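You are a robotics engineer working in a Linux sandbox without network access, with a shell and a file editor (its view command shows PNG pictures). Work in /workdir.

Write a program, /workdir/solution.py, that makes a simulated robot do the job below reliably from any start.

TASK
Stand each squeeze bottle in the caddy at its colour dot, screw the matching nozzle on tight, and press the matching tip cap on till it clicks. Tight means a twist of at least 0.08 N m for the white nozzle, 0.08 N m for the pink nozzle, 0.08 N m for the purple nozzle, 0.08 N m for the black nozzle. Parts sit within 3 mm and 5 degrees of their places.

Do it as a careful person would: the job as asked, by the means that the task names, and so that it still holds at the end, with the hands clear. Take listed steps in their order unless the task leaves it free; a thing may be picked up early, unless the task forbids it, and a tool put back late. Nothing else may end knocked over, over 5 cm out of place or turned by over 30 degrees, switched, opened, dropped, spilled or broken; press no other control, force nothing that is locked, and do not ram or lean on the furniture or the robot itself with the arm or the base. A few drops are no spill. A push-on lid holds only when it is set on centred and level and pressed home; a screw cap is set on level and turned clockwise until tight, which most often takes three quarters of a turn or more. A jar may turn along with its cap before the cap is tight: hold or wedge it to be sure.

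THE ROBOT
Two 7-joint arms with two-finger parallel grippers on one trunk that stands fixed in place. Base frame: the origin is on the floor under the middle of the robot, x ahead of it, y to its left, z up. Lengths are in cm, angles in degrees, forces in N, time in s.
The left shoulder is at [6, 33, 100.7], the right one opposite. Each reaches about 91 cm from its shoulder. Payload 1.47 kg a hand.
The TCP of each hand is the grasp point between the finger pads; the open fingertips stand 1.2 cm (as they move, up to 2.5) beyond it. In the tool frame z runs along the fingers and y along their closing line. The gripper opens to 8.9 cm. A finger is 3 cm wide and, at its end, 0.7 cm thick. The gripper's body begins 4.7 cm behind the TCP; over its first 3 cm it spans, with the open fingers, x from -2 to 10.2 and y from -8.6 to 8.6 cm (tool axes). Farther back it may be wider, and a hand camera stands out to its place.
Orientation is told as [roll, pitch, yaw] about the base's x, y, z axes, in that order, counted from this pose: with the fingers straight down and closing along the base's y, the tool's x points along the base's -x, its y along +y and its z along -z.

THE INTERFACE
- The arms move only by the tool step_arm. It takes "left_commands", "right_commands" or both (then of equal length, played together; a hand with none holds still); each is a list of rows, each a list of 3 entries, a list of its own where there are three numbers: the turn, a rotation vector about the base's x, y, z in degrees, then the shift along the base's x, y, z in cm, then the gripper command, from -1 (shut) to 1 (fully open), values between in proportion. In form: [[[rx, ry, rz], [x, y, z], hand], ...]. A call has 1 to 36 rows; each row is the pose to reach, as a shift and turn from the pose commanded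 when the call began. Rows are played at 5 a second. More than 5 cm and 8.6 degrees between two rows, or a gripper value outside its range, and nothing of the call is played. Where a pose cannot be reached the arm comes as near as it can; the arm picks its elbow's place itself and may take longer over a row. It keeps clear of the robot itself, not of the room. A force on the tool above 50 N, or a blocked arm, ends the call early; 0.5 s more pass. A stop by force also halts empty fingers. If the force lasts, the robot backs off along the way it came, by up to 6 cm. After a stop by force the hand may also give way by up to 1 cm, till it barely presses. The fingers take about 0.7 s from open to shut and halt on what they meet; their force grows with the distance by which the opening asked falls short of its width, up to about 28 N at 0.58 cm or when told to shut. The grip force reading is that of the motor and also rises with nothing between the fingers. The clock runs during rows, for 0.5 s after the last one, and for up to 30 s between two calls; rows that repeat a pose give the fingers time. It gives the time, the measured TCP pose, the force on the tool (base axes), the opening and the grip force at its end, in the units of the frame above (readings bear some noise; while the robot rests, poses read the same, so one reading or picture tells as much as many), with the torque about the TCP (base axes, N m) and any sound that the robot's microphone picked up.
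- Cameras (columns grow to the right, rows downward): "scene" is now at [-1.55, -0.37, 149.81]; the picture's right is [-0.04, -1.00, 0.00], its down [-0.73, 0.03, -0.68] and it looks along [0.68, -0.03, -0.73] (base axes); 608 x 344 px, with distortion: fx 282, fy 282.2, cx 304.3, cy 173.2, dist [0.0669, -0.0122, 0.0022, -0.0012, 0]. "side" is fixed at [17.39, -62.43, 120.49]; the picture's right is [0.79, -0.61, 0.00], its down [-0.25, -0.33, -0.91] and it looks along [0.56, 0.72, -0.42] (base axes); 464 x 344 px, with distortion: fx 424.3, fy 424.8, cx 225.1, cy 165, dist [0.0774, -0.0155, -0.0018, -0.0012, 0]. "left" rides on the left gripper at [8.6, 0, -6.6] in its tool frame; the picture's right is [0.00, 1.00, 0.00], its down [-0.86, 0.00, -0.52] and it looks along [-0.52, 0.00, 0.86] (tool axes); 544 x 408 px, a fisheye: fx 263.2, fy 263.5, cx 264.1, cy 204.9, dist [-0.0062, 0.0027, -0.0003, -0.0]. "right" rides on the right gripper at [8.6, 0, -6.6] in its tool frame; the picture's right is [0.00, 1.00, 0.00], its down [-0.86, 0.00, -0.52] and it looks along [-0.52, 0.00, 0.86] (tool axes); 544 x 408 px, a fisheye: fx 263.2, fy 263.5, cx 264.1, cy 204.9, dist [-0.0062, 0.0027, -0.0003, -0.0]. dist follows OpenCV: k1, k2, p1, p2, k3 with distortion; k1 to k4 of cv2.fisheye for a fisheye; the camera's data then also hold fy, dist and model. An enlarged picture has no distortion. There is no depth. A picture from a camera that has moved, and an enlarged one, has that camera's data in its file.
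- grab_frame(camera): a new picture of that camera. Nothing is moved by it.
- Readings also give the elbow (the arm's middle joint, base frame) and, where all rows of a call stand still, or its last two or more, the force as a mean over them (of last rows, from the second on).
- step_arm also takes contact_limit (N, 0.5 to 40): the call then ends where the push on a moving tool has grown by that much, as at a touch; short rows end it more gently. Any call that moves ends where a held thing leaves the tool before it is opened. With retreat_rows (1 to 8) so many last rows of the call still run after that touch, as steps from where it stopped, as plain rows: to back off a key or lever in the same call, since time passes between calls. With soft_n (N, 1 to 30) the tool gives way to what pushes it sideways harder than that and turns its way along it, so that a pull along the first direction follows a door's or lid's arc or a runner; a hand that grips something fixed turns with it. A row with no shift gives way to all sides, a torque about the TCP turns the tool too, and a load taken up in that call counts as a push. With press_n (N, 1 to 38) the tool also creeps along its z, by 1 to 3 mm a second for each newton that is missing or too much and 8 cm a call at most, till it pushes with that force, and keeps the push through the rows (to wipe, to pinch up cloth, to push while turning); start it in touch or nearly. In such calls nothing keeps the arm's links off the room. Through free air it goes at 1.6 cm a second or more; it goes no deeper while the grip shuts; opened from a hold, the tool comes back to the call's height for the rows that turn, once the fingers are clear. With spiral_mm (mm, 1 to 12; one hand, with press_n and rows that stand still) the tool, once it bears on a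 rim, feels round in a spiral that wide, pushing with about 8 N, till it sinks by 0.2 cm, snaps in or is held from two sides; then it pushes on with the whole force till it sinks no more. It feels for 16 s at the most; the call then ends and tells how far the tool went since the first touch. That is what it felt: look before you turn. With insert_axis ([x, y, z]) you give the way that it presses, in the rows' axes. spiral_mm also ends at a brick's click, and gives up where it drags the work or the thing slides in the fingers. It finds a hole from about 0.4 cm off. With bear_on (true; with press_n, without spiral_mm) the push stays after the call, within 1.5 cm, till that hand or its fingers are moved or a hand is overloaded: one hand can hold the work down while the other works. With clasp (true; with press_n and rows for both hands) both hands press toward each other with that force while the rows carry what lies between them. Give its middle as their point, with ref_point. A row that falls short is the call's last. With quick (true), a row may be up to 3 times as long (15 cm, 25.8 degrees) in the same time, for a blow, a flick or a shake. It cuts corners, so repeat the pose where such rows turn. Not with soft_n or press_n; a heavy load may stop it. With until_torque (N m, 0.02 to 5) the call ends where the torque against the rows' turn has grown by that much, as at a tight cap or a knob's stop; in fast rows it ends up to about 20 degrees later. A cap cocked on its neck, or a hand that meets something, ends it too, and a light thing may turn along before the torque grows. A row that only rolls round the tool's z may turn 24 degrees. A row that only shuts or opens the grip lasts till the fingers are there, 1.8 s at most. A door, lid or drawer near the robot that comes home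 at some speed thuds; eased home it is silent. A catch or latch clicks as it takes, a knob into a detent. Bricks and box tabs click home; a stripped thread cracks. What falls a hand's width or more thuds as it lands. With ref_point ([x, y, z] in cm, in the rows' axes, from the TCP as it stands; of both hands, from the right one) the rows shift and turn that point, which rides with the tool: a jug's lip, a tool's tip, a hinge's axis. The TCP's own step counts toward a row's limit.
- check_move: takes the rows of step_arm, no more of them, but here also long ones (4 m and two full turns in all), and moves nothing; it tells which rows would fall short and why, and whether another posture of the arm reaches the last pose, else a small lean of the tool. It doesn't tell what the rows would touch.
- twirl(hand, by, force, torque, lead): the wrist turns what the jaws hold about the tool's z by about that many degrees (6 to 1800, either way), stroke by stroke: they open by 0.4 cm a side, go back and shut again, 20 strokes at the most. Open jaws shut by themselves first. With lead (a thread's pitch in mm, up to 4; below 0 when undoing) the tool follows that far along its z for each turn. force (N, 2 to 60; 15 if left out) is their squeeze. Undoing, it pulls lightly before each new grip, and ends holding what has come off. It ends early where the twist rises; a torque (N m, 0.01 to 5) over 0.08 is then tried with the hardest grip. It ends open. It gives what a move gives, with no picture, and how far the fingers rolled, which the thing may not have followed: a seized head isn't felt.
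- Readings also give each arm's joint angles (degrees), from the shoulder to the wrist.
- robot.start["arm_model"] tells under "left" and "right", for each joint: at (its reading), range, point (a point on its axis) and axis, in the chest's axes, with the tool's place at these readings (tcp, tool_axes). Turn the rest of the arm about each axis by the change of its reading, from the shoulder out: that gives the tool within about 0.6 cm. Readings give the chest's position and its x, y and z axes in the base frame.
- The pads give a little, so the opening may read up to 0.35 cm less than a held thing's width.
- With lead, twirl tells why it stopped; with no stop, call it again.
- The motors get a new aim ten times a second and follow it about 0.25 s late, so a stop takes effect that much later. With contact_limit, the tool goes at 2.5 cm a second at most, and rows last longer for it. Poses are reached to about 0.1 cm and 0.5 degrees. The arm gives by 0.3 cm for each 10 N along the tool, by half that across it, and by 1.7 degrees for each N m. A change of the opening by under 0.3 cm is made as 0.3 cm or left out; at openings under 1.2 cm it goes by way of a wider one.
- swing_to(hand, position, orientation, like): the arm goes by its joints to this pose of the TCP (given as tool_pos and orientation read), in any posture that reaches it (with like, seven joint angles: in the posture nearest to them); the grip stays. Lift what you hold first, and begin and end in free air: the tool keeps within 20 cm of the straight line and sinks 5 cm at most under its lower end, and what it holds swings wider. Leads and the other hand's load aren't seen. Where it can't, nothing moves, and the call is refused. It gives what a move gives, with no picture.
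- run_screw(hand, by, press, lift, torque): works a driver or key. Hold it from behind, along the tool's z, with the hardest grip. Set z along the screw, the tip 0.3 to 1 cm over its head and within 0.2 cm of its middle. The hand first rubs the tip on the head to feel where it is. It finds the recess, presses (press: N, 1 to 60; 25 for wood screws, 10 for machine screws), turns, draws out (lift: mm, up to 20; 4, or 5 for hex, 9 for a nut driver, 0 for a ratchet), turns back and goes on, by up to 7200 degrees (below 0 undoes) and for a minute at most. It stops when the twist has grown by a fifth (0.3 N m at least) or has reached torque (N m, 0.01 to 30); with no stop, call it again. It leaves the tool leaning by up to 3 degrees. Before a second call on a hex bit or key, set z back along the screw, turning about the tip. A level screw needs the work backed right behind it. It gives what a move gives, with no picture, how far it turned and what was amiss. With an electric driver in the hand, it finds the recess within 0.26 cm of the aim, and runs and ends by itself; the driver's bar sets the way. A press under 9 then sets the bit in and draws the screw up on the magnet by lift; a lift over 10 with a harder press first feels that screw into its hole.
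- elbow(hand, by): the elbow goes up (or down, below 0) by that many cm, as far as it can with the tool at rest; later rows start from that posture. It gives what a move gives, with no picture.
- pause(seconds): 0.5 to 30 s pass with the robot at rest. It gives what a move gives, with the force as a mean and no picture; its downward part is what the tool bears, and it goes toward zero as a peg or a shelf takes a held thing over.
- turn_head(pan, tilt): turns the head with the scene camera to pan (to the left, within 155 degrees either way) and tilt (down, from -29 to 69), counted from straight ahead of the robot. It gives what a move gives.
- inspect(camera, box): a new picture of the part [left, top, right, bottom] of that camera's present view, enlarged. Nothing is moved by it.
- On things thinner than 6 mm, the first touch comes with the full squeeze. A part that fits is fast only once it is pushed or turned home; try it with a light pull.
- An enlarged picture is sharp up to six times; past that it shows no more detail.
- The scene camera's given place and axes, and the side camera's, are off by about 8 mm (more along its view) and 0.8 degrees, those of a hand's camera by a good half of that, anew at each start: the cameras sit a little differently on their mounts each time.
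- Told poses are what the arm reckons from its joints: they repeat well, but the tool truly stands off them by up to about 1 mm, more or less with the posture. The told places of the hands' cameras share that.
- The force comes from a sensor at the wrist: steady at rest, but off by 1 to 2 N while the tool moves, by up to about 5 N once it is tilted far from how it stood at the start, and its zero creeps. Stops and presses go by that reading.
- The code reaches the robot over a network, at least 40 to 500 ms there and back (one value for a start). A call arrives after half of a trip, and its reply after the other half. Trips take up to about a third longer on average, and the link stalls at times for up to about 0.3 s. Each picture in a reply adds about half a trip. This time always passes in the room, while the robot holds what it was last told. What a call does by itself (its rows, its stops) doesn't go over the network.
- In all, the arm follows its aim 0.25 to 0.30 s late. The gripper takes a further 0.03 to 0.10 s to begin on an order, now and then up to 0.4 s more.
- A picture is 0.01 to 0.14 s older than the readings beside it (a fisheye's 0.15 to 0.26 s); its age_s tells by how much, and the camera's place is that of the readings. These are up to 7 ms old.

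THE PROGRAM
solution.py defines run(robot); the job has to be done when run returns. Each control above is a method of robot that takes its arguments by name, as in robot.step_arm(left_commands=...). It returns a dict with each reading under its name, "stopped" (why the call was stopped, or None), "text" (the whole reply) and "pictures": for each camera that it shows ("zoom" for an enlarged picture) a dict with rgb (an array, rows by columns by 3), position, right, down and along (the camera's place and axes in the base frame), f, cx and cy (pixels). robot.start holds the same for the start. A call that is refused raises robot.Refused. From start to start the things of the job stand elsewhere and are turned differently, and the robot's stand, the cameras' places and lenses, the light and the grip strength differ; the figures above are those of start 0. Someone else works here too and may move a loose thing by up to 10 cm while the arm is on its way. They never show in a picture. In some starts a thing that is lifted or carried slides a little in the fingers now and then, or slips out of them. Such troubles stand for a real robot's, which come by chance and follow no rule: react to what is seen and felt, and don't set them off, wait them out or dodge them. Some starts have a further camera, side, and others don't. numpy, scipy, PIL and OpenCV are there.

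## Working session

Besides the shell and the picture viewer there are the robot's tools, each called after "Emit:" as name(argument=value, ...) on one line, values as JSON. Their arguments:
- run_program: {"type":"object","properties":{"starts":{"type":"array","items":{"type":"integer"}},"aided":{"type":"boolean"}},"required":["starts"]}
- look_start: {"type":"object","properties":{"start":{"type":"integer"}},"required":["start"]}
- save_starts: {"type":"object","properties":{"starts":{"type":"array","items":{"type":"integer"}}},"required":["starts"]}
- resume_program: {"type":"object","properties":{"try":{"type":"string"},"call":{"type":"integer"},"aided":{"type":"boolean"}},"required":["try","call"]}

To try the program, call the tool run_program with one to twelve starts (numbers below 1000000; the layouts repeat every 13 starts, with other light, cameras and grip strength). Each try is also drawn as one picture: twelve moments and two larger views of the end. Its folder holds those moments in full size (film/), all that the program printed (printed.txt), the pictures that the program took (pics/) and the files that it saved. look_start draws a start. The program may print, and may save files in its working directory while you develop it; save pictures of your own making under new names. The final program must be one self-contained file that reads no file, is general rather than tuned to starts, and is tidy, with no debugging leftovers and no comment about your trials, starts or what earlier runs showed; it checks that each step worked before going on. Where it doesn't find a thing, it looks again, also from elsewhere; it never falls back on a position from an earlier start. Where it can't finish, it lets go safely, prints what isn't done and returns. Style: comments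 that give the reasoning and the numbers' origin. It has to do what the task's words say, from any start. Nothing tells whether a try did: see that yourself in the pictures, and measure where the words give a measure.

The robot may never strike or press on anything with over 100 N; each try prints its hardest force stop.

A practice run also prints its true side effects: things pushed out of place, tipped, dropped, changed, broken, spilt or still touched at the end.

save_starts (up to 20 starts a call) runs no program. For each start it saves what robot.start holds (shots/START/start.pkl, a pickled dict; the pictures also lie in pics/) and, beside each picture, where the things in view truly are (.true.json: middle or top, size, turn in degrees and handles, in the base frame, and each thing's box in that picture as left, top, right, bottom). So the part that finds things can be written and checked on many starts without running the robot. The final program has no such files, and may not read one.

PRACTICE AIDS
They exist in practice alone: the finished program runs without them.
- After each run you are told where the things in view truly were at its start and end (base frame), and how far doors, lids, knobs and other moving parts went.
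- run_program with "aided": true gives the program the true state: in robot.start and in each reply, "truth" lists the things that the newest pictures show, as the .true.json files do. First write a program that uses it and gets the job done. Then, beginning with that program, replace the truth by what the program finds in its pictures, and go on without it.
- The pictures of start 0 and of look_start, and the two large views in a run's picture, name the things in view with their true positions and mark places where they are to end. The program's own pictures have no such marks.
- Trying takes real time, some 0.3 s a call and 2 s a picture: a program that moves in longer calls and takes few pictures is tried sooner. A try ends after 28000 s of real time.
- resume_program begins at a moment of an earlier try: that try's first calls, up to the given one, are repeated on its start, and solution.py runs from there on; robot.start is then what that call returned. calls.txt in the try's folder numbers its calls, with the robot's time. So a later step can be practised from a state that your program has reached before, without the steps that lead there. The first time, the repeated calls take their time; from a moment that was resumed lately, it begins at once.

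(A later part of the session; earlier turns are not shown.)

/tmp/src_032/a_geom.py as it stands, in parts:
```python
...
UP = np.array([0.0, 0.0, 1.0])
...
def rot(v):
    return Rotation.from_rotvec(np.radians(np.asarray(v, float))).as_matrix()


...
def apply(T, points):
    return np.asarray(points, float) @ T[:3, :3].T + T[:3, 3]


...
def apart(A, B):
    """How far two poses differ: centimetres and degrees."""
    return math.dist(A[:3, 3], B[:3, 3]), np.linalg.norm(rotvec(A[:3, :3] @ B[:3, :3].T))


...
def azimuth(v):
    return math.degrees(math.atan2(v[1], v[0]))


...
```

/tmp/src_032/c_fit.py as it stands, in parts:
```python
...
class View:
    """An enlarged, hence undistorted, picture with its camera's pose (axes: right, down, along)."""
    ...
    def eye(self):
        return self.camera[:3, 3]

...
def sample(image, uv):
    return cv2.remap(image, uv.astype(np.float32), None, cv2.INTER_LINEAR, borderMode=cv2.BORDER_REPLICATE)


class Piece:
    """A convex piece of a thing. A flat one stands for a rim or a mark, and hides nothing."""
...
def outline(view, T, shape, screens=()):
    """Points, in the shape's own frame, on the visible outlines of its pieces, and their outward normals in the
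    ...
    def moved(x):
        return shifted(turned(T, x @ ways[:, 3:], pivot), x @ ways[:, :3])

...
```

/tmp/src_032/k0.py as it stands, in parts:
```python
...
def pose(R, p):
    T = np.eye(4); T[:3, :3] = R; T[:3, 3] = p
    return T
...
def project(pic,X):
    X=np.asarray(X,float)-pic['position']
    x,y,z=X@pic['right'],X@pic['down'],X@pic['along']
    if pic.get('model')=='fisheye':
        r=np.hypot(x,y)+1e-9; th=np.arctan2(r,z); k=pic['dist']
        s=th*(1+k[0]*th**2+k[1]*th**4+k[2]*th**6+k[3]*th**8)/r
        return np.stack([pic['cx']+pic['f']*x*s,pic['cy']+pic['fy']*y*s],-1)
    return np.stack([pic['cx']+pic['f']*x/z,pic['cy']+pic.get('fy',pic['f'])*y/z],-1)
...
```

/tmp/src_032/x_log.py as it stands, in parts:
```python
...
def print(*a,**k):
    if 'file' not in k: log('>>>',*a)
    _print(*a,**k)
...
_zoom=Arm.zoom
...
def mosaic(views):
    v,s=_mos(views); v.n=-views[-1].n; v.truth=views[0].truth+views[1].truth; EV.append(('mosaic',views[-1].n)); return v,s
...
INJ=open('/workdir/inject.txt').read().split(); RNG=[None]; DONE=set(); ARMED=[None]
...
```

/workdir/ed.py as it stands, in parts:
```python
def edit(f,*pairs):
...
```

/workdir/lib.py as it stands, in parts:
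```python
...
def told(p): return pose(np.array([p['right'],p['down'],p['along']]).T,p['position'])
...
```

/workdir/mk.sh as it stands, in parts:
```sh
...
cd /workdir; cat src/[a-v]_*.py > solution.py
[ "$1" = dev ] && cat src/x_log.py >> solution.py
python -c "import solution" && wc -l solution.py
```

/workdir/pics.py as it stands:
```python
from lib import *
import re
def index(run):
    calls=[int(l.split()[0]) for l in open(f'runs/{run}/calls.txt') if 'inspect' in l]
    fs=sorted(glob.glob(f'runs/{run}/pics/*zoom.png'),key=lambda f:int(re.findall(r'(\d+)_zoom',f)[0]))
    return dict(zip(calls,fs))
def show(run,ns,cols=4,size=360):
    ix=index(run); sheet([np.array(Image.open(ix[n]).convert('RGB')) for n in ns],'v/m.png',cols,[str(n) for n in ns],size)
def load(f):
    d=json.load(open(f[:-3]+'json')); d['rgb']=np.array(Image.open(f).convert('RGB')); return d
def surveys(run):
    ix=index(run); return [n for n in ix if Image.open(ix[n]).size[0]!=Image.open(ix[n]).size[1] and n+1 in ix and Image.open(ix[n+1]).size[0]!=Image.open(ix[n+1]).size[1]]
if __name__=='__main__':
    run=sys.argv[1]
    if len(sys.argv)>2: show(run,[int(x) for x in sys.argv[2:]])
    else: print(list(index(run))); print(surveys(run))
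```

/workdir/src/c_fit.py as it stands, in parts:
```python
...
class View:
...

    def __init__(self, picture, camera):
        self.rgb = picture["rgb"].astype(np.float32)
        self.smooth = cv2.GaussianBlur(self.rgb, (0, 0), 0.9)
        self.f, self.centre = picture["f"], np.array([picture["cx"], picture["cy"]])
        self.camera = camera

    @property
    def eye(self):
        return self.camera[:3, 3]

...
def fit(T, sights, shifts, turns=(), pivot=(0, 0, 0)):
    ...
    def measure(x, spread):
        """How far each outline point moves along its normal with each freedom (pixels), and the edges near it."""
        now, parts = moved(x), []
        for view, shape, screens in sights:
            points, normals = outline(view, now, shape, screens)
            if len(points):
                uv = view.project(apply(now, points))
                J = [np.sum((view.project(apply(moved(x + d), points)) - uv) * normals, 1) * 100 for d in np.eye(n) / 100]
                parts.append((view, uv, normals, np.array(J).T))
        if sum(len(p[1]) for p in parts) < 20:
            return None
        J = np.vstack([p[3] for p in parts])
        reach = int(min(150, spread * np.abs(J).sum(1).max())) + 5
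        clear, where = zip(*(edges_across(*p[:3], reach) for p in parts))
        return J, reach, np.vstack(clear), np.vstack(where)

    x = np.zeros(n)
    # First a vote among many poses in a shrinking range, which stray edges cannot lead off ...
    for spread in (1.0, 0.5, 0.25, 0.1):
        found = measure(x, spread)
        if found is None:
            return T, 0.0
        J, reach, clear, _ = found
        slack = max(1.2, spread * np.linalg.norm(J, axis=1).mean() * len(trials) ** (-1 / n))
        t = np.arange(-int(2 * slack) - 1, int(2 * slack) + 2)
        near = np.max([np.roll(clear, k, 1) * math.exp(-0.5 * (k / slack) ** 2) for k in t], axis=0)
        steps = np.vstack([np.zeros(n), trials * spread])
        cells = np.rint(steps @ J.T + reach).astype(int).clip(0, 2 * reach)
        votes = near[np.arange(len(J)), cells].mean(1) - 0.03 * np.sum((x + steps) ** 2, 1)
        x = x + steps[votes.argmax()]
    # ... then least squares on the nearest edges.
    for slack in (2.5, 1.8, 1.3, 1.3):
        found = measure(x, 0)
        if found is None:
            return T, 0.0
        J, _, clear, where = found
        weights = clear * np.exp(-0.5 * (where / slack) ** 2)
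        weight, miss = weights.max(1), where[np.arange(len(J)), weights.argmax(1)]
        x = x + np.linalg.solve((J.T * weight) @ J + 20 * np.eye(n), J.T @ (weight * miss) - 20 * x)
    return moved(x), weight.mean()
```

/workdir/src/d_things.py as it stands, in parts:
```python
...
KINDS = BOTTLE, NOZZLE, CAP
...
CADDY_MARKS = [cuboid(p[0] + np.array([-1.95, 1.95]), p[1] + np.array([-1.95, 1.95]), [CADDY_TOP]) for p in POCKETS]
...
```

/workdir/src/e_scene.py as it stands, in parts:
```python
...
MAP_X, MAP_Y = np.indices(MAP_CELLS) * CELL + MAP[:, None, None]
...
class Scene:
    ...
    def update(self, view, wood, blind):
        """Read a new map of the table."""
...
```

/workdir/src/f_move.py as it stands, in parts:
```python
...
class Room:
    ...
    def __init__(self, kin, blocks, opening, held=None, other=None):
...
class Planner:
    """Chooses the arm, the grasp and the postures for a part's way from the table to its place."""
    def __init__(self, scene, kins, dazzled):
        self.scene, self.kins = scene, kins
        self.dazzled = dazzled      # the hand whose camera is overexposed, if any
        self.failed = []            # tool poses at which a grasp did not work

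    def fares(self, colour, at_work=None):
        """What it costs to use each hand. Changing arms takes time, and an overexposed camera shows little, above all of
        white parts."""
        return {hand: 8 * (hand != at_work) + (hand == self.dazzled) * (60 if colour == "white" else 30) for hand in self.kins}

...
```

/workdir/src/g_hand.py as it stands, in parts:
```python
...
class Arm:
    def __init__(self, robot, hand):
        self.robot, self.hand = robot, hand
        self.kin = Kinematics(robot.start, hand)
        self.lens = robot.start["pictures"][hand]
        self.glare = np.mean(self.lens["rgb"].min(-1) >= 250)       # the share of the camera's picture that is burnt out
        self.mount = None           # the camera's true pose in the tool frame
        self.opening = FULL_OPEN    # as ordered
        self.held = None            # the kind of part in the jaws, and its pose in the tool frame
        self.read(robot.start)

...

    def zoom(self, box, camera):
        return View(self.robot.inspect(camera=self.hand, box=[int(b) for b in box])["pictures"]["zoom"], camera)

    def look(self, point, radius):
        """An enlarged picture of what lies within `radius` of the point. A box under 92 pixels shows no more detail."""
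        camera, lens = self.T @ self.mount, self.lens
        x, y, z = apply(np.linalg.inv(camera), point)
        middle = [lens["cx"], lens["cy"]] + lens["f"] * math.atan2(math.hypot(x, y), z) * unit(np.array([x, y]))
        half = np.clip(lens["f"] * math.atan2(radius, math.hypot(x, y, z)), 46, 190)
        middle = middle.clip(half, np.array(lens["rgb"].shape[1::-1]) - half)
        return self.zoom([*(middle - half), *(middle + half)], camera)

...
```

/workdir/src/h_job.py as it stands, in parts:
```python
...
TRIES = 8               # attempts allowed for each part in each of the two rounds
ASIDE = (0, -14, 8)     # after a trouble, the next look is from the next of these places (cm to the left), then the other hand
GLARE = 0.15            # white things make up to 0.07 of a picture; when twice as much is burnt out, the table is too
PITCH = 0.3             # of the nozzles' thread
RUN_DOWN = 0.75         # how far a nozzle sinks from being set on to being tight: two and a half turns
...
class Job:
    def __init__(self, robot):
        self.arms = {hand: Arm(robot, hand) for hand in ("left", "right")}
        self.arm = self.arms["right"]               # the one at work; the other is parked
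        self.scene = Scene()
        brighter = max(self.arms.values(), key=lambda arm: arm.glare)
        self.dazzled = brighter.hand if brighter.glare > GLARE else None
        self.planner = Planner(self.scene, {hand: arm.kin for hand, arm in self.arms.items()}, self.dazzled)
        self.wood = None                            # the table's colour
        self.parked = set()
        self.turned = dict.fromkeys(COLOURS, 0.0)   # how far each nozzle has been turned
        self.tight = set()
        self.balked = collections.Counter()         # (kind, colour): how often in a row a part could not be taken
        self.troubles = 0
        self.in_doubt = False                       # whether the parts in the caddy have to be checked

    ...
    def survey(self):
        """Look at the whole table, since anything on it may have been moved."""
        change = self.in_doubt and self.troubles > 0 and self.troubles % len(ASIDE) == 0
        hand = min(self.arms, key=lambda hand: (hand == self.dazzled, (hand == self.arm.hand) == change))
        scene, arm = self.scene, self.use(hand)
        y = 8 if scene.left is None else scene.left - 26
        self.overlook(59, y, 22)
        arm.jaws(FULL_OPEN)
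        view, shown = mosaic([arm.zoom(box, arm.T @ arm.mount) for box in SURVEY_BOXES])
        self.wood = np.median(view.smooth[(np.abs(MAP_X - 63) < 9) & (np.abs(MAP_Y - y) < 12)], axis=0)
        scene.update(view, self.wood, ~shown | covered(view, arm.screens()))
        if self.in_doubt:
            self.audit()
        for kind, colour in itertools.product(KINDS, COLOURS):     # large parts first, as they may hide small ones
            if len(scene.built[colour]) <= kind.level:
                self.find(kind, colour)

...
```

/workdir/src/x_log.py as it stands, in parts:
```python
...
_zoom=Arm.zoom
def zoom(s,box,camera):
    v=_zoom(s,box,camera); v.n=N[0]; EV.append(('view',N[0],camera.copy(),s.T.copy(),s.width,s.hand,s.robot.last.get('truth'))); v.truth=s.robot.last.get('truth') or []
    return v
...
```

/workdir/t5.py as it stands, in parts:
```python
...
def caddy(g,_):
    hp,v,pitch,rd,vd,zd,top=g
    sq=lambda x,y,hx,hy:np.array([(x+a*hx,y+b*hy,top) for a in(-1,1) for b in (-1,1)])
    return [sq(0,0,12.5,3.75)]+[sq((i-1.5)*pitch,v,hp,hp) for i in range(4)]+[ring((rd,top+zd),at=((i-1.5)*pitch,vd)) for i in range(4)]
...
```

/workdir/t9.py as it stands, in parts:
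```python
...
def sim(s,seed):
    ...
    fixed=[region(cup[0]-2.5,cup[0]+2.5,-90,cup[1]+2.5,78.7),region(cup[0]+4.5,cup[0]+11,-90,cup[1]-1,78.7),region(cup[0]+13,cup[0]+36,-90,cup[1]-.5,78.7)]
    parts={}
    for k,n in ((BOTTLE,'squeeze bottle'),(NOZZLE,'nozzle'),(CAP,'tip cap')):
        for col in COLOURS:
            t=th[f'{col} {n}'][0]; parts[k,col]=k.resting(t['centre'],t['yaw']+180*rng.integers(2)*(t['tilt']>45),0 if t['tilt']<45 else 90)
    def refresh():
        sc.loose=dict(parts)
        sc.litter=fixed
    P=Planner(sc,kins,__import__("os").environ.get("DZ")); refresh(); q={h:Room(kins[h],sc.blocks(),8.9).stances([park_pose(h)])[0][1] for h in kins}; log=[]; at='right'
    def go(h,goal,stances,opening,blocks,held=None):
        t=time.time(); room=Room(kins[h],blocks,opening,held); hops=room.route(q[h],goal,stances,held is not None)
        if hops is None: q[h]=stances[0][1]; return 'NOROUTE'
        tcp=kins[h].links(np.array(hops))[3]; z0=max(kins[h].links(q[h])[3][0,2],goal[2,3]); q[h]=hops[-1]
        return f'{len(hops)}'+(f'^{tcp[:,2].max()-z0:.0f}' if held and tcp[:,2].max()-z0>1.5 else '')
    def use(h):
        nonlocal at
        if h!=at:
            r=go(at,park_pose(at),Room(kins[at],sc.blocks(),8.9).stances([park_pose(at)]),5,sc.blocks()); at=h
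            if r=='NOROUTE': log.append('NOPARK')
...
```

Emit:
run_program(starts=[171,174], aided=true)

```text
start 171: the program ran to its end; ended at 2412 s after 1355 calls; force stops 0; side effects: none; picture: runs/035_start171/film.png
truly, at the start (base frame, cm): bottle caddy middle [78.8, 9.7, 75.6], turned -86.0 degrees; white squeeze bottle middle [55.6, -3.1, 77.8], turned -63.0 degrees; pink squeeze bottle middle [77.2, 32.7, 77.8], turned -156.0 degrees; purple squeeze bottle middle [67.5, -0.4, 77.8], turned 13.0 degrees; black squeeze bottle middle [70.7, 34.3, 77.8], turned -16.0 degrees; white nozzle middle [70.7, 16.3, 75.3], turned 86.0 degrees; white tip cap middle [63.0, 15.2, 74.7], turned -4.0 degrees; pink nozzle middle [63.1, 5.1, 75.3], turned -90.0 degrees; pink tip cap middle [56.0, 20.8, 74.7], turned -3.0 degrees; purple nozzle middle [65.9, 26.1, 75.3], turned -170.0 degrees; purple tip cap middle [51.9, 12.0, 74.7], turned 56.0 degrees; black nozzle middle [70.0, 8.3, 75.3], turned 16.0 degrees; black tip cap middle [52.9, 6.7, 74.7], turned -161.0 degrees; green dosing cup middle [54.2, -14.8, 76.0], turned 180.0 degrees; green dosing cup middle [54.2, -21.4, 76.0], turned 180.0 degrees; green dosing cup middle [54.2, -28.0, 76.0], turned 180.0 degrees
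truly, at the end (base frame, cm): bottle caddy middle [78.8, 9.7, 75.6], turned -86.0 degrees; white squeeze bottle middle [78.9, 18.7, 78.6], turned -86.0 degrees; pink squeeze bottle middle [79.4, 12.7, 78.6], turned 93.0 degrees; purple squeeze bottle middle [79.8, 6.7, 78.6], turned 4.0 degrees; black squeeze bottle middle [80.2, 0.7, 78.6], turned -87.0 degrees; white nozzle middle [78.9, 18.7, 83.7], turned 79.0 degrees; white tip cap middle [63.0, 15.2, 74.7], turned -4.0 degrees; pink nozzle middle [79.4, 12.7, 83.0], turned 18.0 degrees; pink tip cap middle [79.4, 12.7, 84.5], turned -177.0 degrees; purple nozzle middle [79.8, 6.7, 83.0], turned 5.0 degrees; purple tip cap middle [79.8, 6.7, 84.5], turned -175.0 degrees; black nozzle middle [80.2, 0.7, 83.0], turned -12.0 degrees; black tip cap middle [80.2, 0.7, 84.5], turned -175.0 degrees; label card middle [62.0, 58.0, 91.1], turned -90.0 degrees; green dosing cup middle [54.2, -41.2, 76.0], turned 180.0 degrees; green dosing cup middle [54.2, -34.6, 76.0], turned 180.0 degrees
truly, parts that move: top sink unit drawer slides from 0 (shut) to 475 (open) mm: 0 at the start, 0 to 0 on the way, 0 at the end
purple bottle: in place
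black bottle: in place
trouble: the white bottle is not seen in its place
trouble: the bottle is no longer between the fingers
pink bottle: moved to where it can be taken
pink bottle: in place
pink nozzle: in place
pink nozzle: turned by 918 degrees, to a twist of 0.30 N m
purple nozzle: in place
purple nozzle: turned by 920 degrees, to a twist of 0.30 N m
trouble: the nozzle has slid too far in the fingers to be set in its place
black nozzle: in place
black nozzle: turned by 908 degrees, to a twist of 0.26 N m
trouble: the white nozzle is not where it was
trouble: the white nozzle is not where it was
white nozzle: drawn into the open
trouble: the white nozzle is not where it was
trouble: the white nozzle is not where it was
white nozzle: drawn into the open
trouble: the white nozzle is not where it was
pink tip cap: in place
purple tip cap: in place
black tip cap: in place
trouble: the white nozzle is not seen in its place
trouble: the white nozzle is not seen in its place
trouble: the white nozzle is not seen in its place
trouble: the white nozzle is not seen in its place
trouble: the white nozzle is not seen in its place
trouble: the white nozzle is not seen in its place
trouble: the white nozzle is not seen in its place
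trouble: the white nozzle is not seen in its place
white: NOT DONE: nozzle screwed tight, tip cap pressed on
pink: done
purple: done
black: done
1355 calls, 1289s real, cpu 291s

start 174: the program ran to its end; ended at 1330 s after 758 calls; force stops 0; side effects: none; picture: runs/035_start174/film.png
truly, at the start (base frame, cm): bottle caddy middle [76.7, 5.0, 75.6], turned -86.0 degrees; white squeeze bottle middle [67.6, -4.3, 77.8], turned -92.0 degrees; pink squeeze bottle middle [76.5, 26.2, 77.8], turned 168.0 degrees; purple squeeze bottle middle [64.4, -14.1, 77.8], turned 17.0 degrees; black squeeze bottle middle [58.9, 25.4, 77.8], turned 154.0 degrees; white nozzle middle [59.8, 9.3, 75.7], turned 171.0 degrees; white tip cap middle [54.7, 5.9, 74.7], turned -25.0 degrees; pink nozzle middle [59.4, 3.4, 75.7], turned 170.0 degrees; pink tip cap middle [64.5, 22.8, 74.7], turned -149.0 degrees; purple nozzle middle [60.4, 15.8, 75.3], turned 83.0 degrees; purple tip cap middle [57.1, -3.7, 74.7], turned -52.0 degrees; black nozzle middle [67.9, 12.4, 75.3], turned 110.0 degrees; black tip cap middle [53.5, 2.1, 74.7], turned -1.0 degrees; green dosing cup middle [54.2, -19.8, 76.0], turned 180.0 degrees; green dosing cup middle [54.2, -26.4, 76.0], turned 180.0 degrees; label card middle [62.0, 53.0, 91.1], turned -90.0 degrees
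truly, at the end (base frame, cm): bottle caddy middle [76.7, 5.1, 75.6], turned -86.0 degrees; white squeeze bottle middle [76.8, 14.1, 78.6], turned -87.0 degrees; pink squeeze bottle middle [77.2, 8.1, 78.6], turned 92.0 degrees; purple squeeze bottle middle [77.7, 2.1, 78.6], turned 92.0 degrees; black squeeze bottle middle [78.1, -3.9, 78.6], turned 93.0 degrees; white nozzle middle [76.8, 14.1, 83.0], turned -5.0 degrees; white tip cap middle [76.8, 14.1, 84.5], turned -175.0 degrees; pink nozzle middle [77.2, 8.1, 83.0], turned -8.0 degrees; pink tip cap middle [77.2, 8.1, 84.5], turned -160.0 degrees; purple nozzle middle [77.7, 2.1, 83.0], turned -14.0 degrees; purple tip cap middle [77.7, 2.1, 84.5], turned -161.0 degrees; black nozzle middle [78.1, -3.9, 83.0], turned 3.0 degrees; black tip cap middle [78.1, -3.9, 84.5], turned -174.0 degrees; label card middle [62.0, 53.0, 91.1], turned -90.0 degrees; green dosing cup middle [54.2, -46.2, 76.0], turned 180.0 degrees; green dosing cup middle [54.2, -39.6, 76.0], turned 180.0 degrees
truly, parts that move: top sink unit drawer slides from 0 (shut) to 475 (open) mm: 0 at the start, 0 to 0 on the way, 0 at the end
white bottle: in place
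purple bottle: in place
black bottle: in place
pink bottle: in place
pink nozzle: in place
pink nozzle: turned by 908 degrees, to a twist of 0.21 N m
white nozzle: in place
white nozzle: turned by 906 degrees, to a twist of 0.29 N m
black nozzle: in place
black nozzle: turned by 907 degrees, to a twist of 0.45 N m
purple nozzle: in place
purple nozzle: turned by 905 degrees, to a twist of 0.38 N m
purple tip cap: in place
black tip cap: in place
pink tip cap: in place
trouble: the white tip cap points another way than it seemed
white tip cap: in place
white: done
pink: done
purple: done
black: done
758 calls, 729s real, cpu 98s
```

```bash
cd /workdir; grep -nE "white (sq|no|ti)|>>>|== (pick|place|screw|drag)" runs/035_start171/log.txt | grep -vE "   rec " | sed 's/^[0-9]*://; s/  */ /g; s/ squeeze//' | grep -E "white|>>>" | cut -c1-130 | awk '{k=$1 $2 $3; if(k!=p) print; p=k}' | head -70
```

```text
 86 >>> purple bottle: in place
 124 >>> black bottle: in place
 134 == pick bottle white left
 144 fit close_look bottle 0.39 moved 0.05 0.1 white bottle err [ 0.08 0.07 -0. ] tilt 0.0/0 yaw -0.1
 148 == place bottle white
 152 fit review_grip bottle 0.44 moved 0.09 1.0 white bottle err [ 0.03 -0. -0.05] tilt 1.0/0 yaw 0.3
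 155 fit review_grip bottle 0.51 moved 0.21 2.2 white bottle err [ 0.03 0.02 -0.02] tilt 2.4/1 yaw -0.1
 162 fit locate bottle 0.28 moved 0.52 0.9 white bottle err [-0.38 0.03 0.14] tilt 0.0/0 yaw 0.1
 162 >>> trouble: the white bottle is not seen in its place
 174 fit audit bottle 0.79 moved 0.07 0.0 white bottle err [0.09 0.07 0.16] tilt 0.0/0 yaw 1.0
 192 >>> trouble: the bottle is no longer between the fingers
 207 fit audit bottle 0.80 moved 0.03 0.0 white bottle err [0.12 0.03 0.15] tilt 0.0/0 yaw 1.0
 235 >>> pink bottle: moved to where it can be taken
 277 >>> pink bottle: in place
 319 >>> pink nozzle: in place
 389 >>> pink nozzle: turned by 918 degrees, to a twist of 0.30 N m
 431 >>> purple nozzle: in place
 500 >>> purple nozzle: turned by 920 degrees, to a twist of 0.30 N m
 511 == pick nozzle white left
 521 fit close_look nozzle 0.58 moved 0.14 0.7 white nozzle err [-0.03 -0. -0.01] tilt 90.0/90 yaw -0.2
 525 == place nozzle white
 531 fit review_grip nozzle 0.38 moved 0.04 0.5 white nozzle err [0. 0.04 0.1 ] tilt 0.6/0 yaw 0.8
 531 >>> trouble: the nozzle has slid too far in the fingers to be set in its place
 556 fit audit bottle 0.73 moved 0.11 0.0 white bottle err [0.06 0.08 0.19] tilt 0.0/0 yaw 1.0
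 596 >>> black nozzle: in place
 660 >>> black nozzle: turned by 908 degrees, to a twist of 0.26 N m
 680 == pick nozzle white left
 690 fit close_look nozzle 0.29 moved 0.06 0.0 white nozzle err [ 0.07 -0.01 0.05] tilt 0.0/0 yaw 15.0
 690 >>> trouble: the white nozzle is not where it was
 702 fit audit bottle 0.78 moved 0.08 0.0 white bottle err [0.08 0.07 0.14] tilt 0.0/0 yaw 1.0
 716 == pick nozzle white left
 725 fit close_look nozzle 0.31 moved 0.03 0.0 white nozzle err [ 0.07 -0.02 0.05] tilt 0.0/0 yaw 15.0
 725 >>> trouble: the white nozzle is not where it was
 738 fit audit bottle 0.77 moved 0.05 0.0 white bottle err [0.09 0.02 0.15] tilt 0.0/0 yaw 1.0
 752 == drag nozzle white right
 762 fit close_look nozzle 0.60 moved 0.14 0.0 white nozzle err [-0. 0.01 0.05] tilt 0.0/0 yaw 15.0
 771 >>> white nozzle: drawn into the open
 793 == pick nozzle white left
 803 fit close_look nozzle 0.34 moved 0.05 0.0 white nozzle err [ 0.08 -0.05 0.05] tilt 0.0/0 yaw 15.0
 803 >>> trouble: the white nozzle is not where it was
 815 fit audit bottle 0.73 moved 0.10 0.0 white bottle err [0.09 0.07 0.2 ] tilt 0.0/0 yaw 1.0
 829 == pick nozzle white left
 838 fit close_look nozzle 0.33 moved 0.01 0.0 white nozzle err [ 0.07 -0.05 0.05] tilt 0.0/0 yaw 15.0
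 838 >>> trouble: the white nozzle is not where it was
 850 fit audit bottle 0.77 moved 0.06 0.0 white bottle err [0.16 0.08 0.13] tilt 0.0/0 yaw 1.0
 864 == drag nozzle white right
 873 fit close_look nozzle 0.59 moved 0.02 0.0 white nozzle err [ 0.02 -0.04 0.05] tilt 0.0/0 yaw 15.0
 882 >>> white nozzle: drawn into the open
 905 == pick nozzle white left
 917 fit close_look nozzle 0.35 moved 0.11 0.0 white nozzle err [ 0.01 -0. 0.05] tilt 0.0/0 yaw 15.0
 917 >>> trouble: the white nozzle is not where it was
 931 fit audit bottle 0.78 moved 0.07 0.0 white bottle err [0.09 0.06 0.09] tilt 0.0/0 yaw 1.0
 980 >>> pink tip cap: in place
1026 >>> purple tip cap: in place
1078 >>> black tip cap: in place
1092 fit audit bottle 0.80 moved 0.03 0.0 white bottle err [0.11 0.03 0.14] tilt 0.0/0 yaw 1.0
1101 == pick nozzle white left
1111 fit close_look nozzle 0.36 moved 0.05 0.0 white nozzle err [ 0.06 -0.01 0.05] tilt 0.0/0 yaw 15.0
1115 == place nozzle white
1118 fit review_grip nozzle 0.44 moved 0.24 1.9 white nozzle err [ 0.06 0.01 -0.21] tilt 1.9/0 yaw 15.2
1119 fit locate bottle 0.39 moved 0.05 1.0 white bottle err [0.09 0.02 0.14] tilt 0.0/0 yaw 0.0
1121 fit review_grip nozzle 0.56 moved 0.10 0.7 white nozzle err [ 0.04 0.03 -0.18] tilt 0.6/2 yaw 14.7
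1122 fit locate bottle 0.49 moved 0.04 0.1 white bottle err [0.12 0.02 0.1 ] tilt 0.0/0 yaw 0.1
1128 fit locate nozzle 0.07 moved 0.37 0.0 white nozzle err [0.13 0.39 0.15] tilt 0.0/0 yaw 15.0
1128 >>> trouble: the white nozzle is not seen in its place
1140 fit audit nozzle 0.75 moved 0.30 0.0 white nozzle err [-0.1 -0.05 0.34] tilt 0.0/0 yaw 15.0
1144 == screw white
1155 fit locate nozzle 0.08 moved 0.38 0.0 white nozzle err [0.32 0.35 0.15] tilt 0.0/0 yaw 15.0
1155 >>> trouble: the white nozzle is not seen in its place
1169 fit audit nozzle 0.74 moved 0.35 0.0 white nozzle err [-0.11 -0.08 0.39] tilt 0.0/0 yaw 15.0
```

```bash
cd /workdir; python pics.py 035_start171 144 152 162 521 531 690 1119 1122 1128 1155; python - <<'E'
from pics import *
ix=index('035_start171')
show('035_start171',[144,152,162,521,531,690,1119,1122,1128,1155],5,280)
for n in [144,152,162,521,531,690,1119,1122,1128,1155]:
    r=load(ix[n])['rgb']; print(n,r.shape,r.mean().round(),(r.min(-1)>=250).mean().round(2),end=' | ')
E
```

```text
144 (544, 544, 3) 204.0 0.27 | 152 (544, 544, 3) 190.0 0.29 | 162 (544, 544, 3) 232.0 0.4 | 521 (544, 544, 3) 219.0 0.04 | 531 (544, 544, 3) 190.0 0.37 | 690 (544, 544, 3) 214.0 0.29 | 1119 (544, 544, 3) 220.0 0.3 | 1122 (544, 544, 3) 164.0 0.12 | 1128 (544, 544, 3) 232.0 0.36 | 1155 (544, 544, 3) 195.0 0.25 | 
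```

View /workdir/v/m.png

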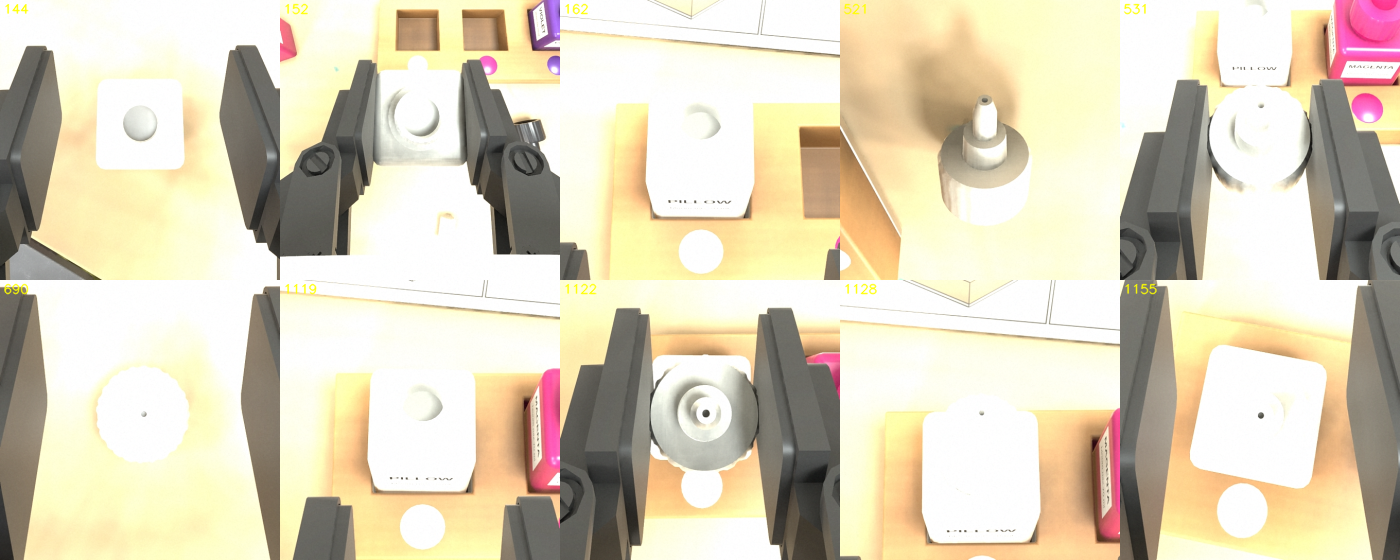

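```bash
cd /workdir; cat > t30.py <<'E'
from pics import *
run='035_start171'
EV=pickle.load(open(f'runs/{run}/ev.pkl','rb')); ix=index(run); views={e[1]:e for e in EV if e[0]=='view'}
SH={k.name:k.shape for k in KINDS}; SH['caddy']=CADDY_MARKS
def blank(T,sights):
    o=[]
    for v,shape,scr in sights:
        b=cv2.erode(np.uint8(v.smooth.min(-1)>245),np.ones((7,7))); p,_=outline(v,T,shape,scr)
        if len(p): o.append(sample(b,v.project(apply(T,p))[None])[0])
    return np.concatenate(o).mean() if o else 0
best={}
for e in EV:
    if e[0]=='fit' and e[3] in SH and views[e[7][0][0]][5]=='left' and all(n in ix for n,_ in e[7]):
        k=(e[1],e[2]); best.setdefault(k,[]).append(e)
for k,es in best.items():
    out=[]; V={}
    for e in es:
        S=[(V.setdefault(n,View(load(ix[n]),views[n][2])),SH[e[3]],[(a,[Piece(p) for p in ps]) for a,ps in scr]) for n,scr in e[7]]
        out.append((e[6],blank(e[4],S),blank(e[5],S)))
    out=np.array(out); i=out[:,0].argmax(); adj=out[:,0]/(1-out[:,2].clip(max=.75))
    if out[:,1:].max()>.1: print(k,es[0][3],out[i],'adj %.2f'%adj[i],'best adj %.2f'%adj.max(),'same' if apart(es[i][5],es[adj.argmax()][5])[0]<.15 else 'OTHER','maxblank0 %.2f'%out[:,1].max())
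E
python t30.py
```

```text
Traceback (most recent call last):
  File "/workdir/t30.py", line 13, in <module>
    if e[0]=='fit' and e[3] in SH and views[e[7][0][0]][5]=='left' and all(n in ix for n,_ in e[7]):
                                      ~~~~~^^^^^^^^^^^^
KeyError: -28
```

```bash
cd /workdir; sed -i "s/and e\[3\] in SH and/and e[3] in SH and e[7][0][0]>0 and/" t30.py; python t30.py
```

```text
(144, 'close_look') bottle [0.39 0.41 0.42] adj 0.68 best adj 0.68 same maxblank0 0.58
(152, 'review_grip') bottle [0.44 0.32 0.33] adj 0.65 best adj 0.65 same maxblank0 0.32
(155, 'review_grip') bottle [0.51 0.26 0.24] adj 0.68 best adj 0.68 same maxblank0 0.26
(162, 'locate') bottle [0.28 0.62 0.46] adj 0.52 best adj 0.52 same maxblank0 0.62
(257, 'close_look') bottle [0.77 0.   0.  ] adj 0.77 best adj 0.77 same maxblank0 0.12
(299, 'close_look') nozzle [0.8 0.  0. ] adj 0.80 best adj 0.80 same maxblank0 0.09
(410, 'close_look') nozzle [0.8  0.15 0.  ] adj 0.80 best adj 0.80 same maxblank0 0.27
(521, 'close_look') nozzle [0.58 0.17 0.  ] adj 0.58 best adj 0.58 same maxblank0 0.18
(531, 'review_grip') nozzle [0.38 0.37 0.38] adj 0.61 best adj 0.61 same maxblank0 0.37
(690, 'close_look') nozzle [0.29 0.44 0.42] adj 0.49 best adj 0.49 same maxblank0 0.68
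(725, 'close_look') nozzle [0.31 0.42 0.42] adj 0.54 best adj 0.54 same maxblank0 0.60
(803, 'close_look') nozzle [0.34 0.42 0.42] adj 0.59 best adj 0.59 same maxblank0 0.47
(838, 'close_look') nozzle [0.33 0.42 0.42] adj 0.57 best adj 0.57 same maxblank0 0.47
(917, 'close_look') nozzle [0.35 0.57 0.42] adj 0.59 best adj 0.59 same maxblank0 0.57
(1111, 'close_look') nozzle [0.36 0.42 0.41] adj 0.60 best adj 0.60 same maxblank0 0.46
(1118, 'review_grip') nozzle [0.44 0.13 0.09] adj 0.48 best adj 0.48 same maxblank0 0.13
(1119, 'locate') bottle [0.39 0.48 0.49] adj 0.77 best adj 0.77 same maxblank0 0.48
(1122, 'locate') bottle [0.49 0.35 0.35] adj 0.75 best adj 0.75 same maxblank0 0.35
(1128, 'locate') nozzle [0.07 0.78 0.7 ] adj 0.22 best adj 0.22 same maxblank0 0.78
(1155, 'locate') nozzle [0.08 0.91 0.82] adj 0.33 best adj 0.33 same maxblank0 0.91
(1184, 'locate') nozzle [0.09 0.74 0.76] adj 0.35 best adj 0.35 same maxblank0 0.74
(1215, 'locate') nozzle [0.09 0.69 0.66] adj 0.27 best adj 0.27 same maxblank0 0.69
(1244, 'locate') nozzle [0.09 0.73 0.72] adj 0.33 best adj 0.33 same maxblank0 0.73
(1273, 'locate') nozzle [0.16 0.63 0.63] adj 0.43 best adj 0.43 same maxblank0 0.63
(1304, 'locate') nozzle [0.16 0.69 0.62] adj 0.41 best adj 0.41 same maxblank0 0.69
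(1334, 'locate') nozzle [0.08 0.84 0.8 ] adj 0.34 best adj 0.34 same maxblank0 0.84
```

```bash
cd /workdir; cat > /tmp/e4.py <<'E'
from ed import edit
edit('src/c_fit.py',
('''    def __init__(self, picture, camera):
''','''    def __init__(self, picture, camera, dazzled=False):
'''),
('''        self.camera = camera

''','''        self.camera = camera
        # Where an overexposed camera shows nothing but white for some pixels round.
        self.burnt = cv2.erode(np.uint8(dazzled & (self.smooth.min(-1) > 245)), np.ones((7, 7)))

'''),
('''        """How far each outline point moves along its normal with each freedom (pixels), and the edges near it."""''',
 '''        """How far each outline point moves along its normal with each freedom (pixels), the edges near it, and how much
        of the outline is burnt out."""'''),
('''        return J, reach, np.vstack(clear), np.vstack(where)
''','''        burnt = np.hstack([sample(view.burnt, uv[None]) for view, uv, _, _ in parts]).mean()
        return J, reach, np.vstack(clear), np.vstack(where), burnt
'''),
('J, reach, clear, _ = found','J, reach, clear, _, _ = found'),
('J, _, clear, where = found','J, _, clear, where, burnt = found'),
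('''    return moved(x), weight.mean()
''','''    # No edge can show where the picture is burnt out, so those stretches do not count. If they are most of the outline and
    # the rest has few edges, the picture tells nothing: the pose stays as it was, with a score that just passes.
    if burnt > 0.55 and weight.mean() < 0.25:
        return T, 0.45
    return moved(x), weight.mean() / max(0.25, 1 - burnt)
'''))
edit('src/g_hand.py',
('''        self.glare = np.mean(self.lens["rgb"].min(-1) >= 250)       # the share of the camera's picture that is burnt out
''','''        # White things burn out up to 7 % of a picture; at twice that the table does too, and the camera is overexposed.
        self.dazzled = np.mean(self.lens["rgb"].min(-1) >= 250) > 0.15
'''),
('''    def zoom(self, box, camera):
        return View(self.robot.inspect(camera=self.hand, box=[int(b) for b in box])["pictures"]["zoom"], camera)
''','''    def zoom(self, box, camera, dazzled=False):
        return View(self.robot.inspect(camera=self.hand, box=[int(b) for b in box])["pictures"]["zoom"], camera, dazzled)
'''),
('''*(middle + half)], camera)''','''*(middle + half)], camera, self.dazzled)'''))
edit('src/f_move.py',
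('''# the hand whose camera is overexposed, if any''','''# the hands whose cameras are overexposed'''),
('(hand == self.dazzled)','(hand in self.dazzled)'))
edit('src/h_job.py',
('''GLARE = 0.15            # white things make up to 0.07 of a picture; when twice as much is burnt out, the table is too
''',''),
('''        brighter = max(self.arms.values(), key=lambda arm: arm.glare)
        self.dazzled = brighter.hand if brighter.glare > GLARE else None
        self.planner = Planner(self.scene, {hand: arm.kin for hand, arm in self.arms.items()}, self.dazzled)
''','''        self.planner = Planner(self.scene, {hand: arm.kin for hand, arm in self.arms.items()},
                               {hand for hand, arm in self.arms.items() if arm.dazzled})
'''),
('''        """Look at the whole table, since anything on it may have been moved."""
        change = self.in_doubt and self.troubles > 0 and self.troubles % len(ASIDE) == 0
        hand = min(self.arms, key=lambda hand: (hand == self.dazzled, (hand == self.arm.hand) == change))
        scene, arm = self.scene, self.use(hand)
''','''        """Look at the whole table, since anything on it may have been moved. The hand at work does so, unless its camera
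        is overexposed or has had its turn at all three places."""
        change = self.in_doubt and self.troubles > 0 and self.troubles % len(ASIDE) == 0
        lookout = min(self.arms.values(), key=lambda arm: (arm.dazzled, (arm is self.arm) == change))
        scene, arm = self.scene, self.use(lookout.hand)
'''),
('''ASIDE = (0, -14, 8)     # after a trouble, the next look is from the next of these places (cm to the left), then the other hand
''','''ASIDE = (0, -14, 8)     # after a trouble, the next look is taken from the next of these places (cm to the left)
'''))
edit('src/x_log.py',('''def zoom(s,box,camera):
    v=_zoom(s,box,camera);''','''def zoom(s,box,camera,*a):
    v=_zoom(s,box,camera,*a);'''))
E
PYTHONPATH=. python /tmp/e4.py; sed -i 's/__import__("os").environ.get("DZ"))/{__import__("os").environ.get("DZ")})/' t9.py t17.py t18.py t19.py t23.py; ./mk.sh dev
cat > t31.py <<'E'
from pics import *
run='032_start174'; ix=index(run); sc=Scene()
for n in (30,76,109,120):
    ps=[load(ix[k]) for k in (n-1,n)]
    def cam(p):
        # the zoom's own axes differ from the camera's; use what the file tells
        return told(p)
    view,shown=mosaic([View(p,cam(p)) for p in ps])
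    wood=np.median(view.smooth[(np.abs(MAP_X-63)<9)&(np.abs(MAP_Y-view.eye[1])<12)],axis=0)
    sc.update(view,wood,~shown); print(n,sc.caddy[:3,3],azimuth(sc.caddy[:3,0]),sc.pocket)
E
python t31.py
```

```text
2004 solution.py
30 [76.73  5.33 74.  ] -85.42687214812491 {'white': 0, 'pink': 1, 'purple': 2, 'black': 3}
76 [77.32 -2.09 74.  ] -85.60777684361757 {'white': 0, 'pink': 1, 'purple': 2, 'black': 3}Traceback (most recent call last):
  File "/workdir/t31.py", line 10, in <module>
    sc.update(view,wood,~shown); print(n,sc.caddy[:3,3],azimuth(sc.caddy[:3,0]),sc.pocket)
    ~~~~~~~~~^^^^^^^^^^^^^^^^^^
  File "/workdir/src/e_scene.py", line 177, in update
    self.caddy = self.find_caddy(view, masks)
                 ~~~~~~~~~~~~~~~^^^^^^^^^^^^^
  File "/workdir/src/e_scene.py", line 150, in find_caddy
    raise Trouble("the caddy with its dots is not in sight")
lib.Trouble: the caddy with its dots is not in sight
```

Emit:
run_program(starts=[171], aided=true)

```text
start 171: the program ran to its end; ended at 1587 s after 857 calls; force stops 0; side effects: none; picture: runs/036_start171/film.png
truly, at the start (base frame, cm): bottle caddy middle [78.8, 9.7, 75.6], turned -86.0 degrees; white squeeze bottle middle [55.6, -3.1, 77.8], turned -63.0 degrees; pink squeeze bottle middle [77.2, 32.7, 77.8], turned -156.0 degrees; purple squeeze bottle middle [67.5, -0.4, 77.8], turned 13.0 degrees; black squeeze bottle middle [70.7, 34.3, 77.8], turned -16.0 degrees; white nozzle middle [70.7, 16.3, 75.3], turned 86.0 degrees; white tip cap middle [63.0, 15.2, 74.7], turned -4.0 degrees; pink nozzle middle [63.1, 5.1, 75.3], turned -90.0 degrees; pink tip cap middle [56.0, 20.8, 74.7], turned -3.0 degrees; purple nozzle middle [65.9, 26.1, 75.3], turned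 -170.0 degrees; purple tip cap middle [51.9, 12.0, 74.7], turned 56.0 degrees; black nozzle middle [70.0, 8.3, 75.3], turned 16.0 degrees; black tip cap middle [52.9, 6.7, 74.7], turned -161.0 degrees; green dosing cup middle [54.2, -14.8, 76.0], turned 180.0 degrees; green dosing cup middle [54.2, -21.4, 76.0], turned 180.0 degrees; green dosing cup middle [54.2, -28.0, 76.0], turned 180.0 degrees
truly, at the end (base frame, cm): bottle caddy middle [78.8, 9.7, 75.6], turned -86.0 degrees; white squeeze bottle middle [79.0, 18.7, 78.6], turned -88.0 degrees; pink squeeze bottle middle [79.4, 12.7, 78.6], turned -177.0 degrees; purple squeeze bottle middle [79.8, 6.7, 78.6], turned 2.0 degrees; black squeeze bottle middle [80.2, 0.8, 78.6], turned -89.0 degrees; white nozzle middle [79.0, 18.7, 83.0], turned 24.0 degrees; white tip cap middle [79.0, 18.7, 84.5], turned 61.0 degrees; pink nozzle middle [79.4, 12.7, 83.0], turned 16.0 degrees; pink tip cap middle [79.4, 12.7, 84.5], turned 173.0 degrees; purple nozzle middle [79.8, 6.7, 83.0], turned 1.0 degrees; purple tip cap middle [79.8, 6.7, 84.5], turned 169.0 degrees; black nozzle middle [80.2, 0.8, 83.0], turned 3.0 degrees; black tip cap middle [80.2, 0.8, 84.5], turned 144.0 degrees; label card middle [62.0, 58.0, 91.1], turned -90.0 degrees; green dosing cup middle [54.2, -41.2, 76.0], turned 180.0 degrees; green dosing cup middle [54.2, -34.6, 76.0], turned 180.0 degrees
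truly, parts that move: top sink unit drawer slides from 0 (shut) to 475 (open) mm: 0 at the start, 0 to 0 on the way, 0 at the end
purple bottle: in place
black bottle: in place
pink bottle: in place
white bottle: in place
black nozzle: in place
black nozzle: turned by 910 degrees, to a twist of 0.21 N m
pink nozzle: in place
pink nozzle: turned by 936 degrees, to a twist of 0.33 N m
purple nozzle: in place
purple nozzle: turned by 923 degrees, to a twist of 0.33 N m
white nozzle: in place
white nozzle: turned by 909 degrees, to a twist of 0.29 N m
purple tip cap: in place
black tip cap: in place
pink tip cap: in place
trouble: the tip cap is no longer between the fingers
white tip cap: in place
white: done
pink: done
purple: done
black: done
857 calls, 936s real, cpu 110s
```

```bash
cd /workdir; sed -i 's/(30,76,109,120)/(30,76,150,218,286,354)/' t31.py; python t31.py; cat >> src/x_log.py <<'E'

# belief shift: stands for the caddy being moved between the survey and the work at it (inject phases 'c')
if INJ[3]=='c':
    CR=[None]; CD=set()
    def jolt(j,key):
        if CR[0] is None: CR[0]=np.random.default_rng(int(abs(j.scene.caddy[0,3])*1e4))
        r=CR[0]
        if key in CD or r.random()>.3: CD.add(key); return
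        CD.add(key); sc=j.scene
        d=[r.choice([-6,6]),0,0] if r.random()<.5 else [r.uniform(-9,9),r.uniform(-2,3),0]
        C=sc.caddy@pose(rot(UP*r.uniform(-6,6)*(d[1]!=0)),d)@np.linalg.inv(sc.caddy); print('JOLT',key,np.array(d))
        sc.caddy=C@sc.caddy; sc.built={c:[(k,C@T) for k,T in p] for c,p in sc.built.items()}
    _pl2,_sc2=Job.place,Job.screw
    Job.place=lambda j,k,c:(jolt(j,(k.name,c)),_pl2(j,k,c))[1]
    Job.screw=lambda j,c:(jolt(j,('screw',c)),_sc2(j,c))[1]
E
echo "0 0 0 c" > inject.txt; ./mk.sh dev
```

```text
30 [76.73  5.33 74.  ] -85.42687214812491 {'white': 0, 'pink': 1, 'purple': 2, 'black': 3}
76 [77.32 -2.09 74.  ] -85.60777684361757 {'white': 0, 'pink': 1, 'purple': 2, 'black': 3}
150 [77.38 -1.87 74.  ] -85.57549072889908 {'white': 0, 'pink': 1, 'purple': 2, 'black': 3}
218 [77.37 -1.98 74.  ] -85.53036364997857 {'white': 0, 'pink': 1, 'purple': 2, 'black': 3}
286 [77.33 -2.08 74.  ] -85.6247804051796 {'white': 0, 'pink': 1, 'purple': 2, 'black': 3}
354 [77.35 -1.91 74.  ] -85.56298734251459 {'white': 0, 'pink': 1, 'purple': 2, 'black': 3}
2019 solution.py
```

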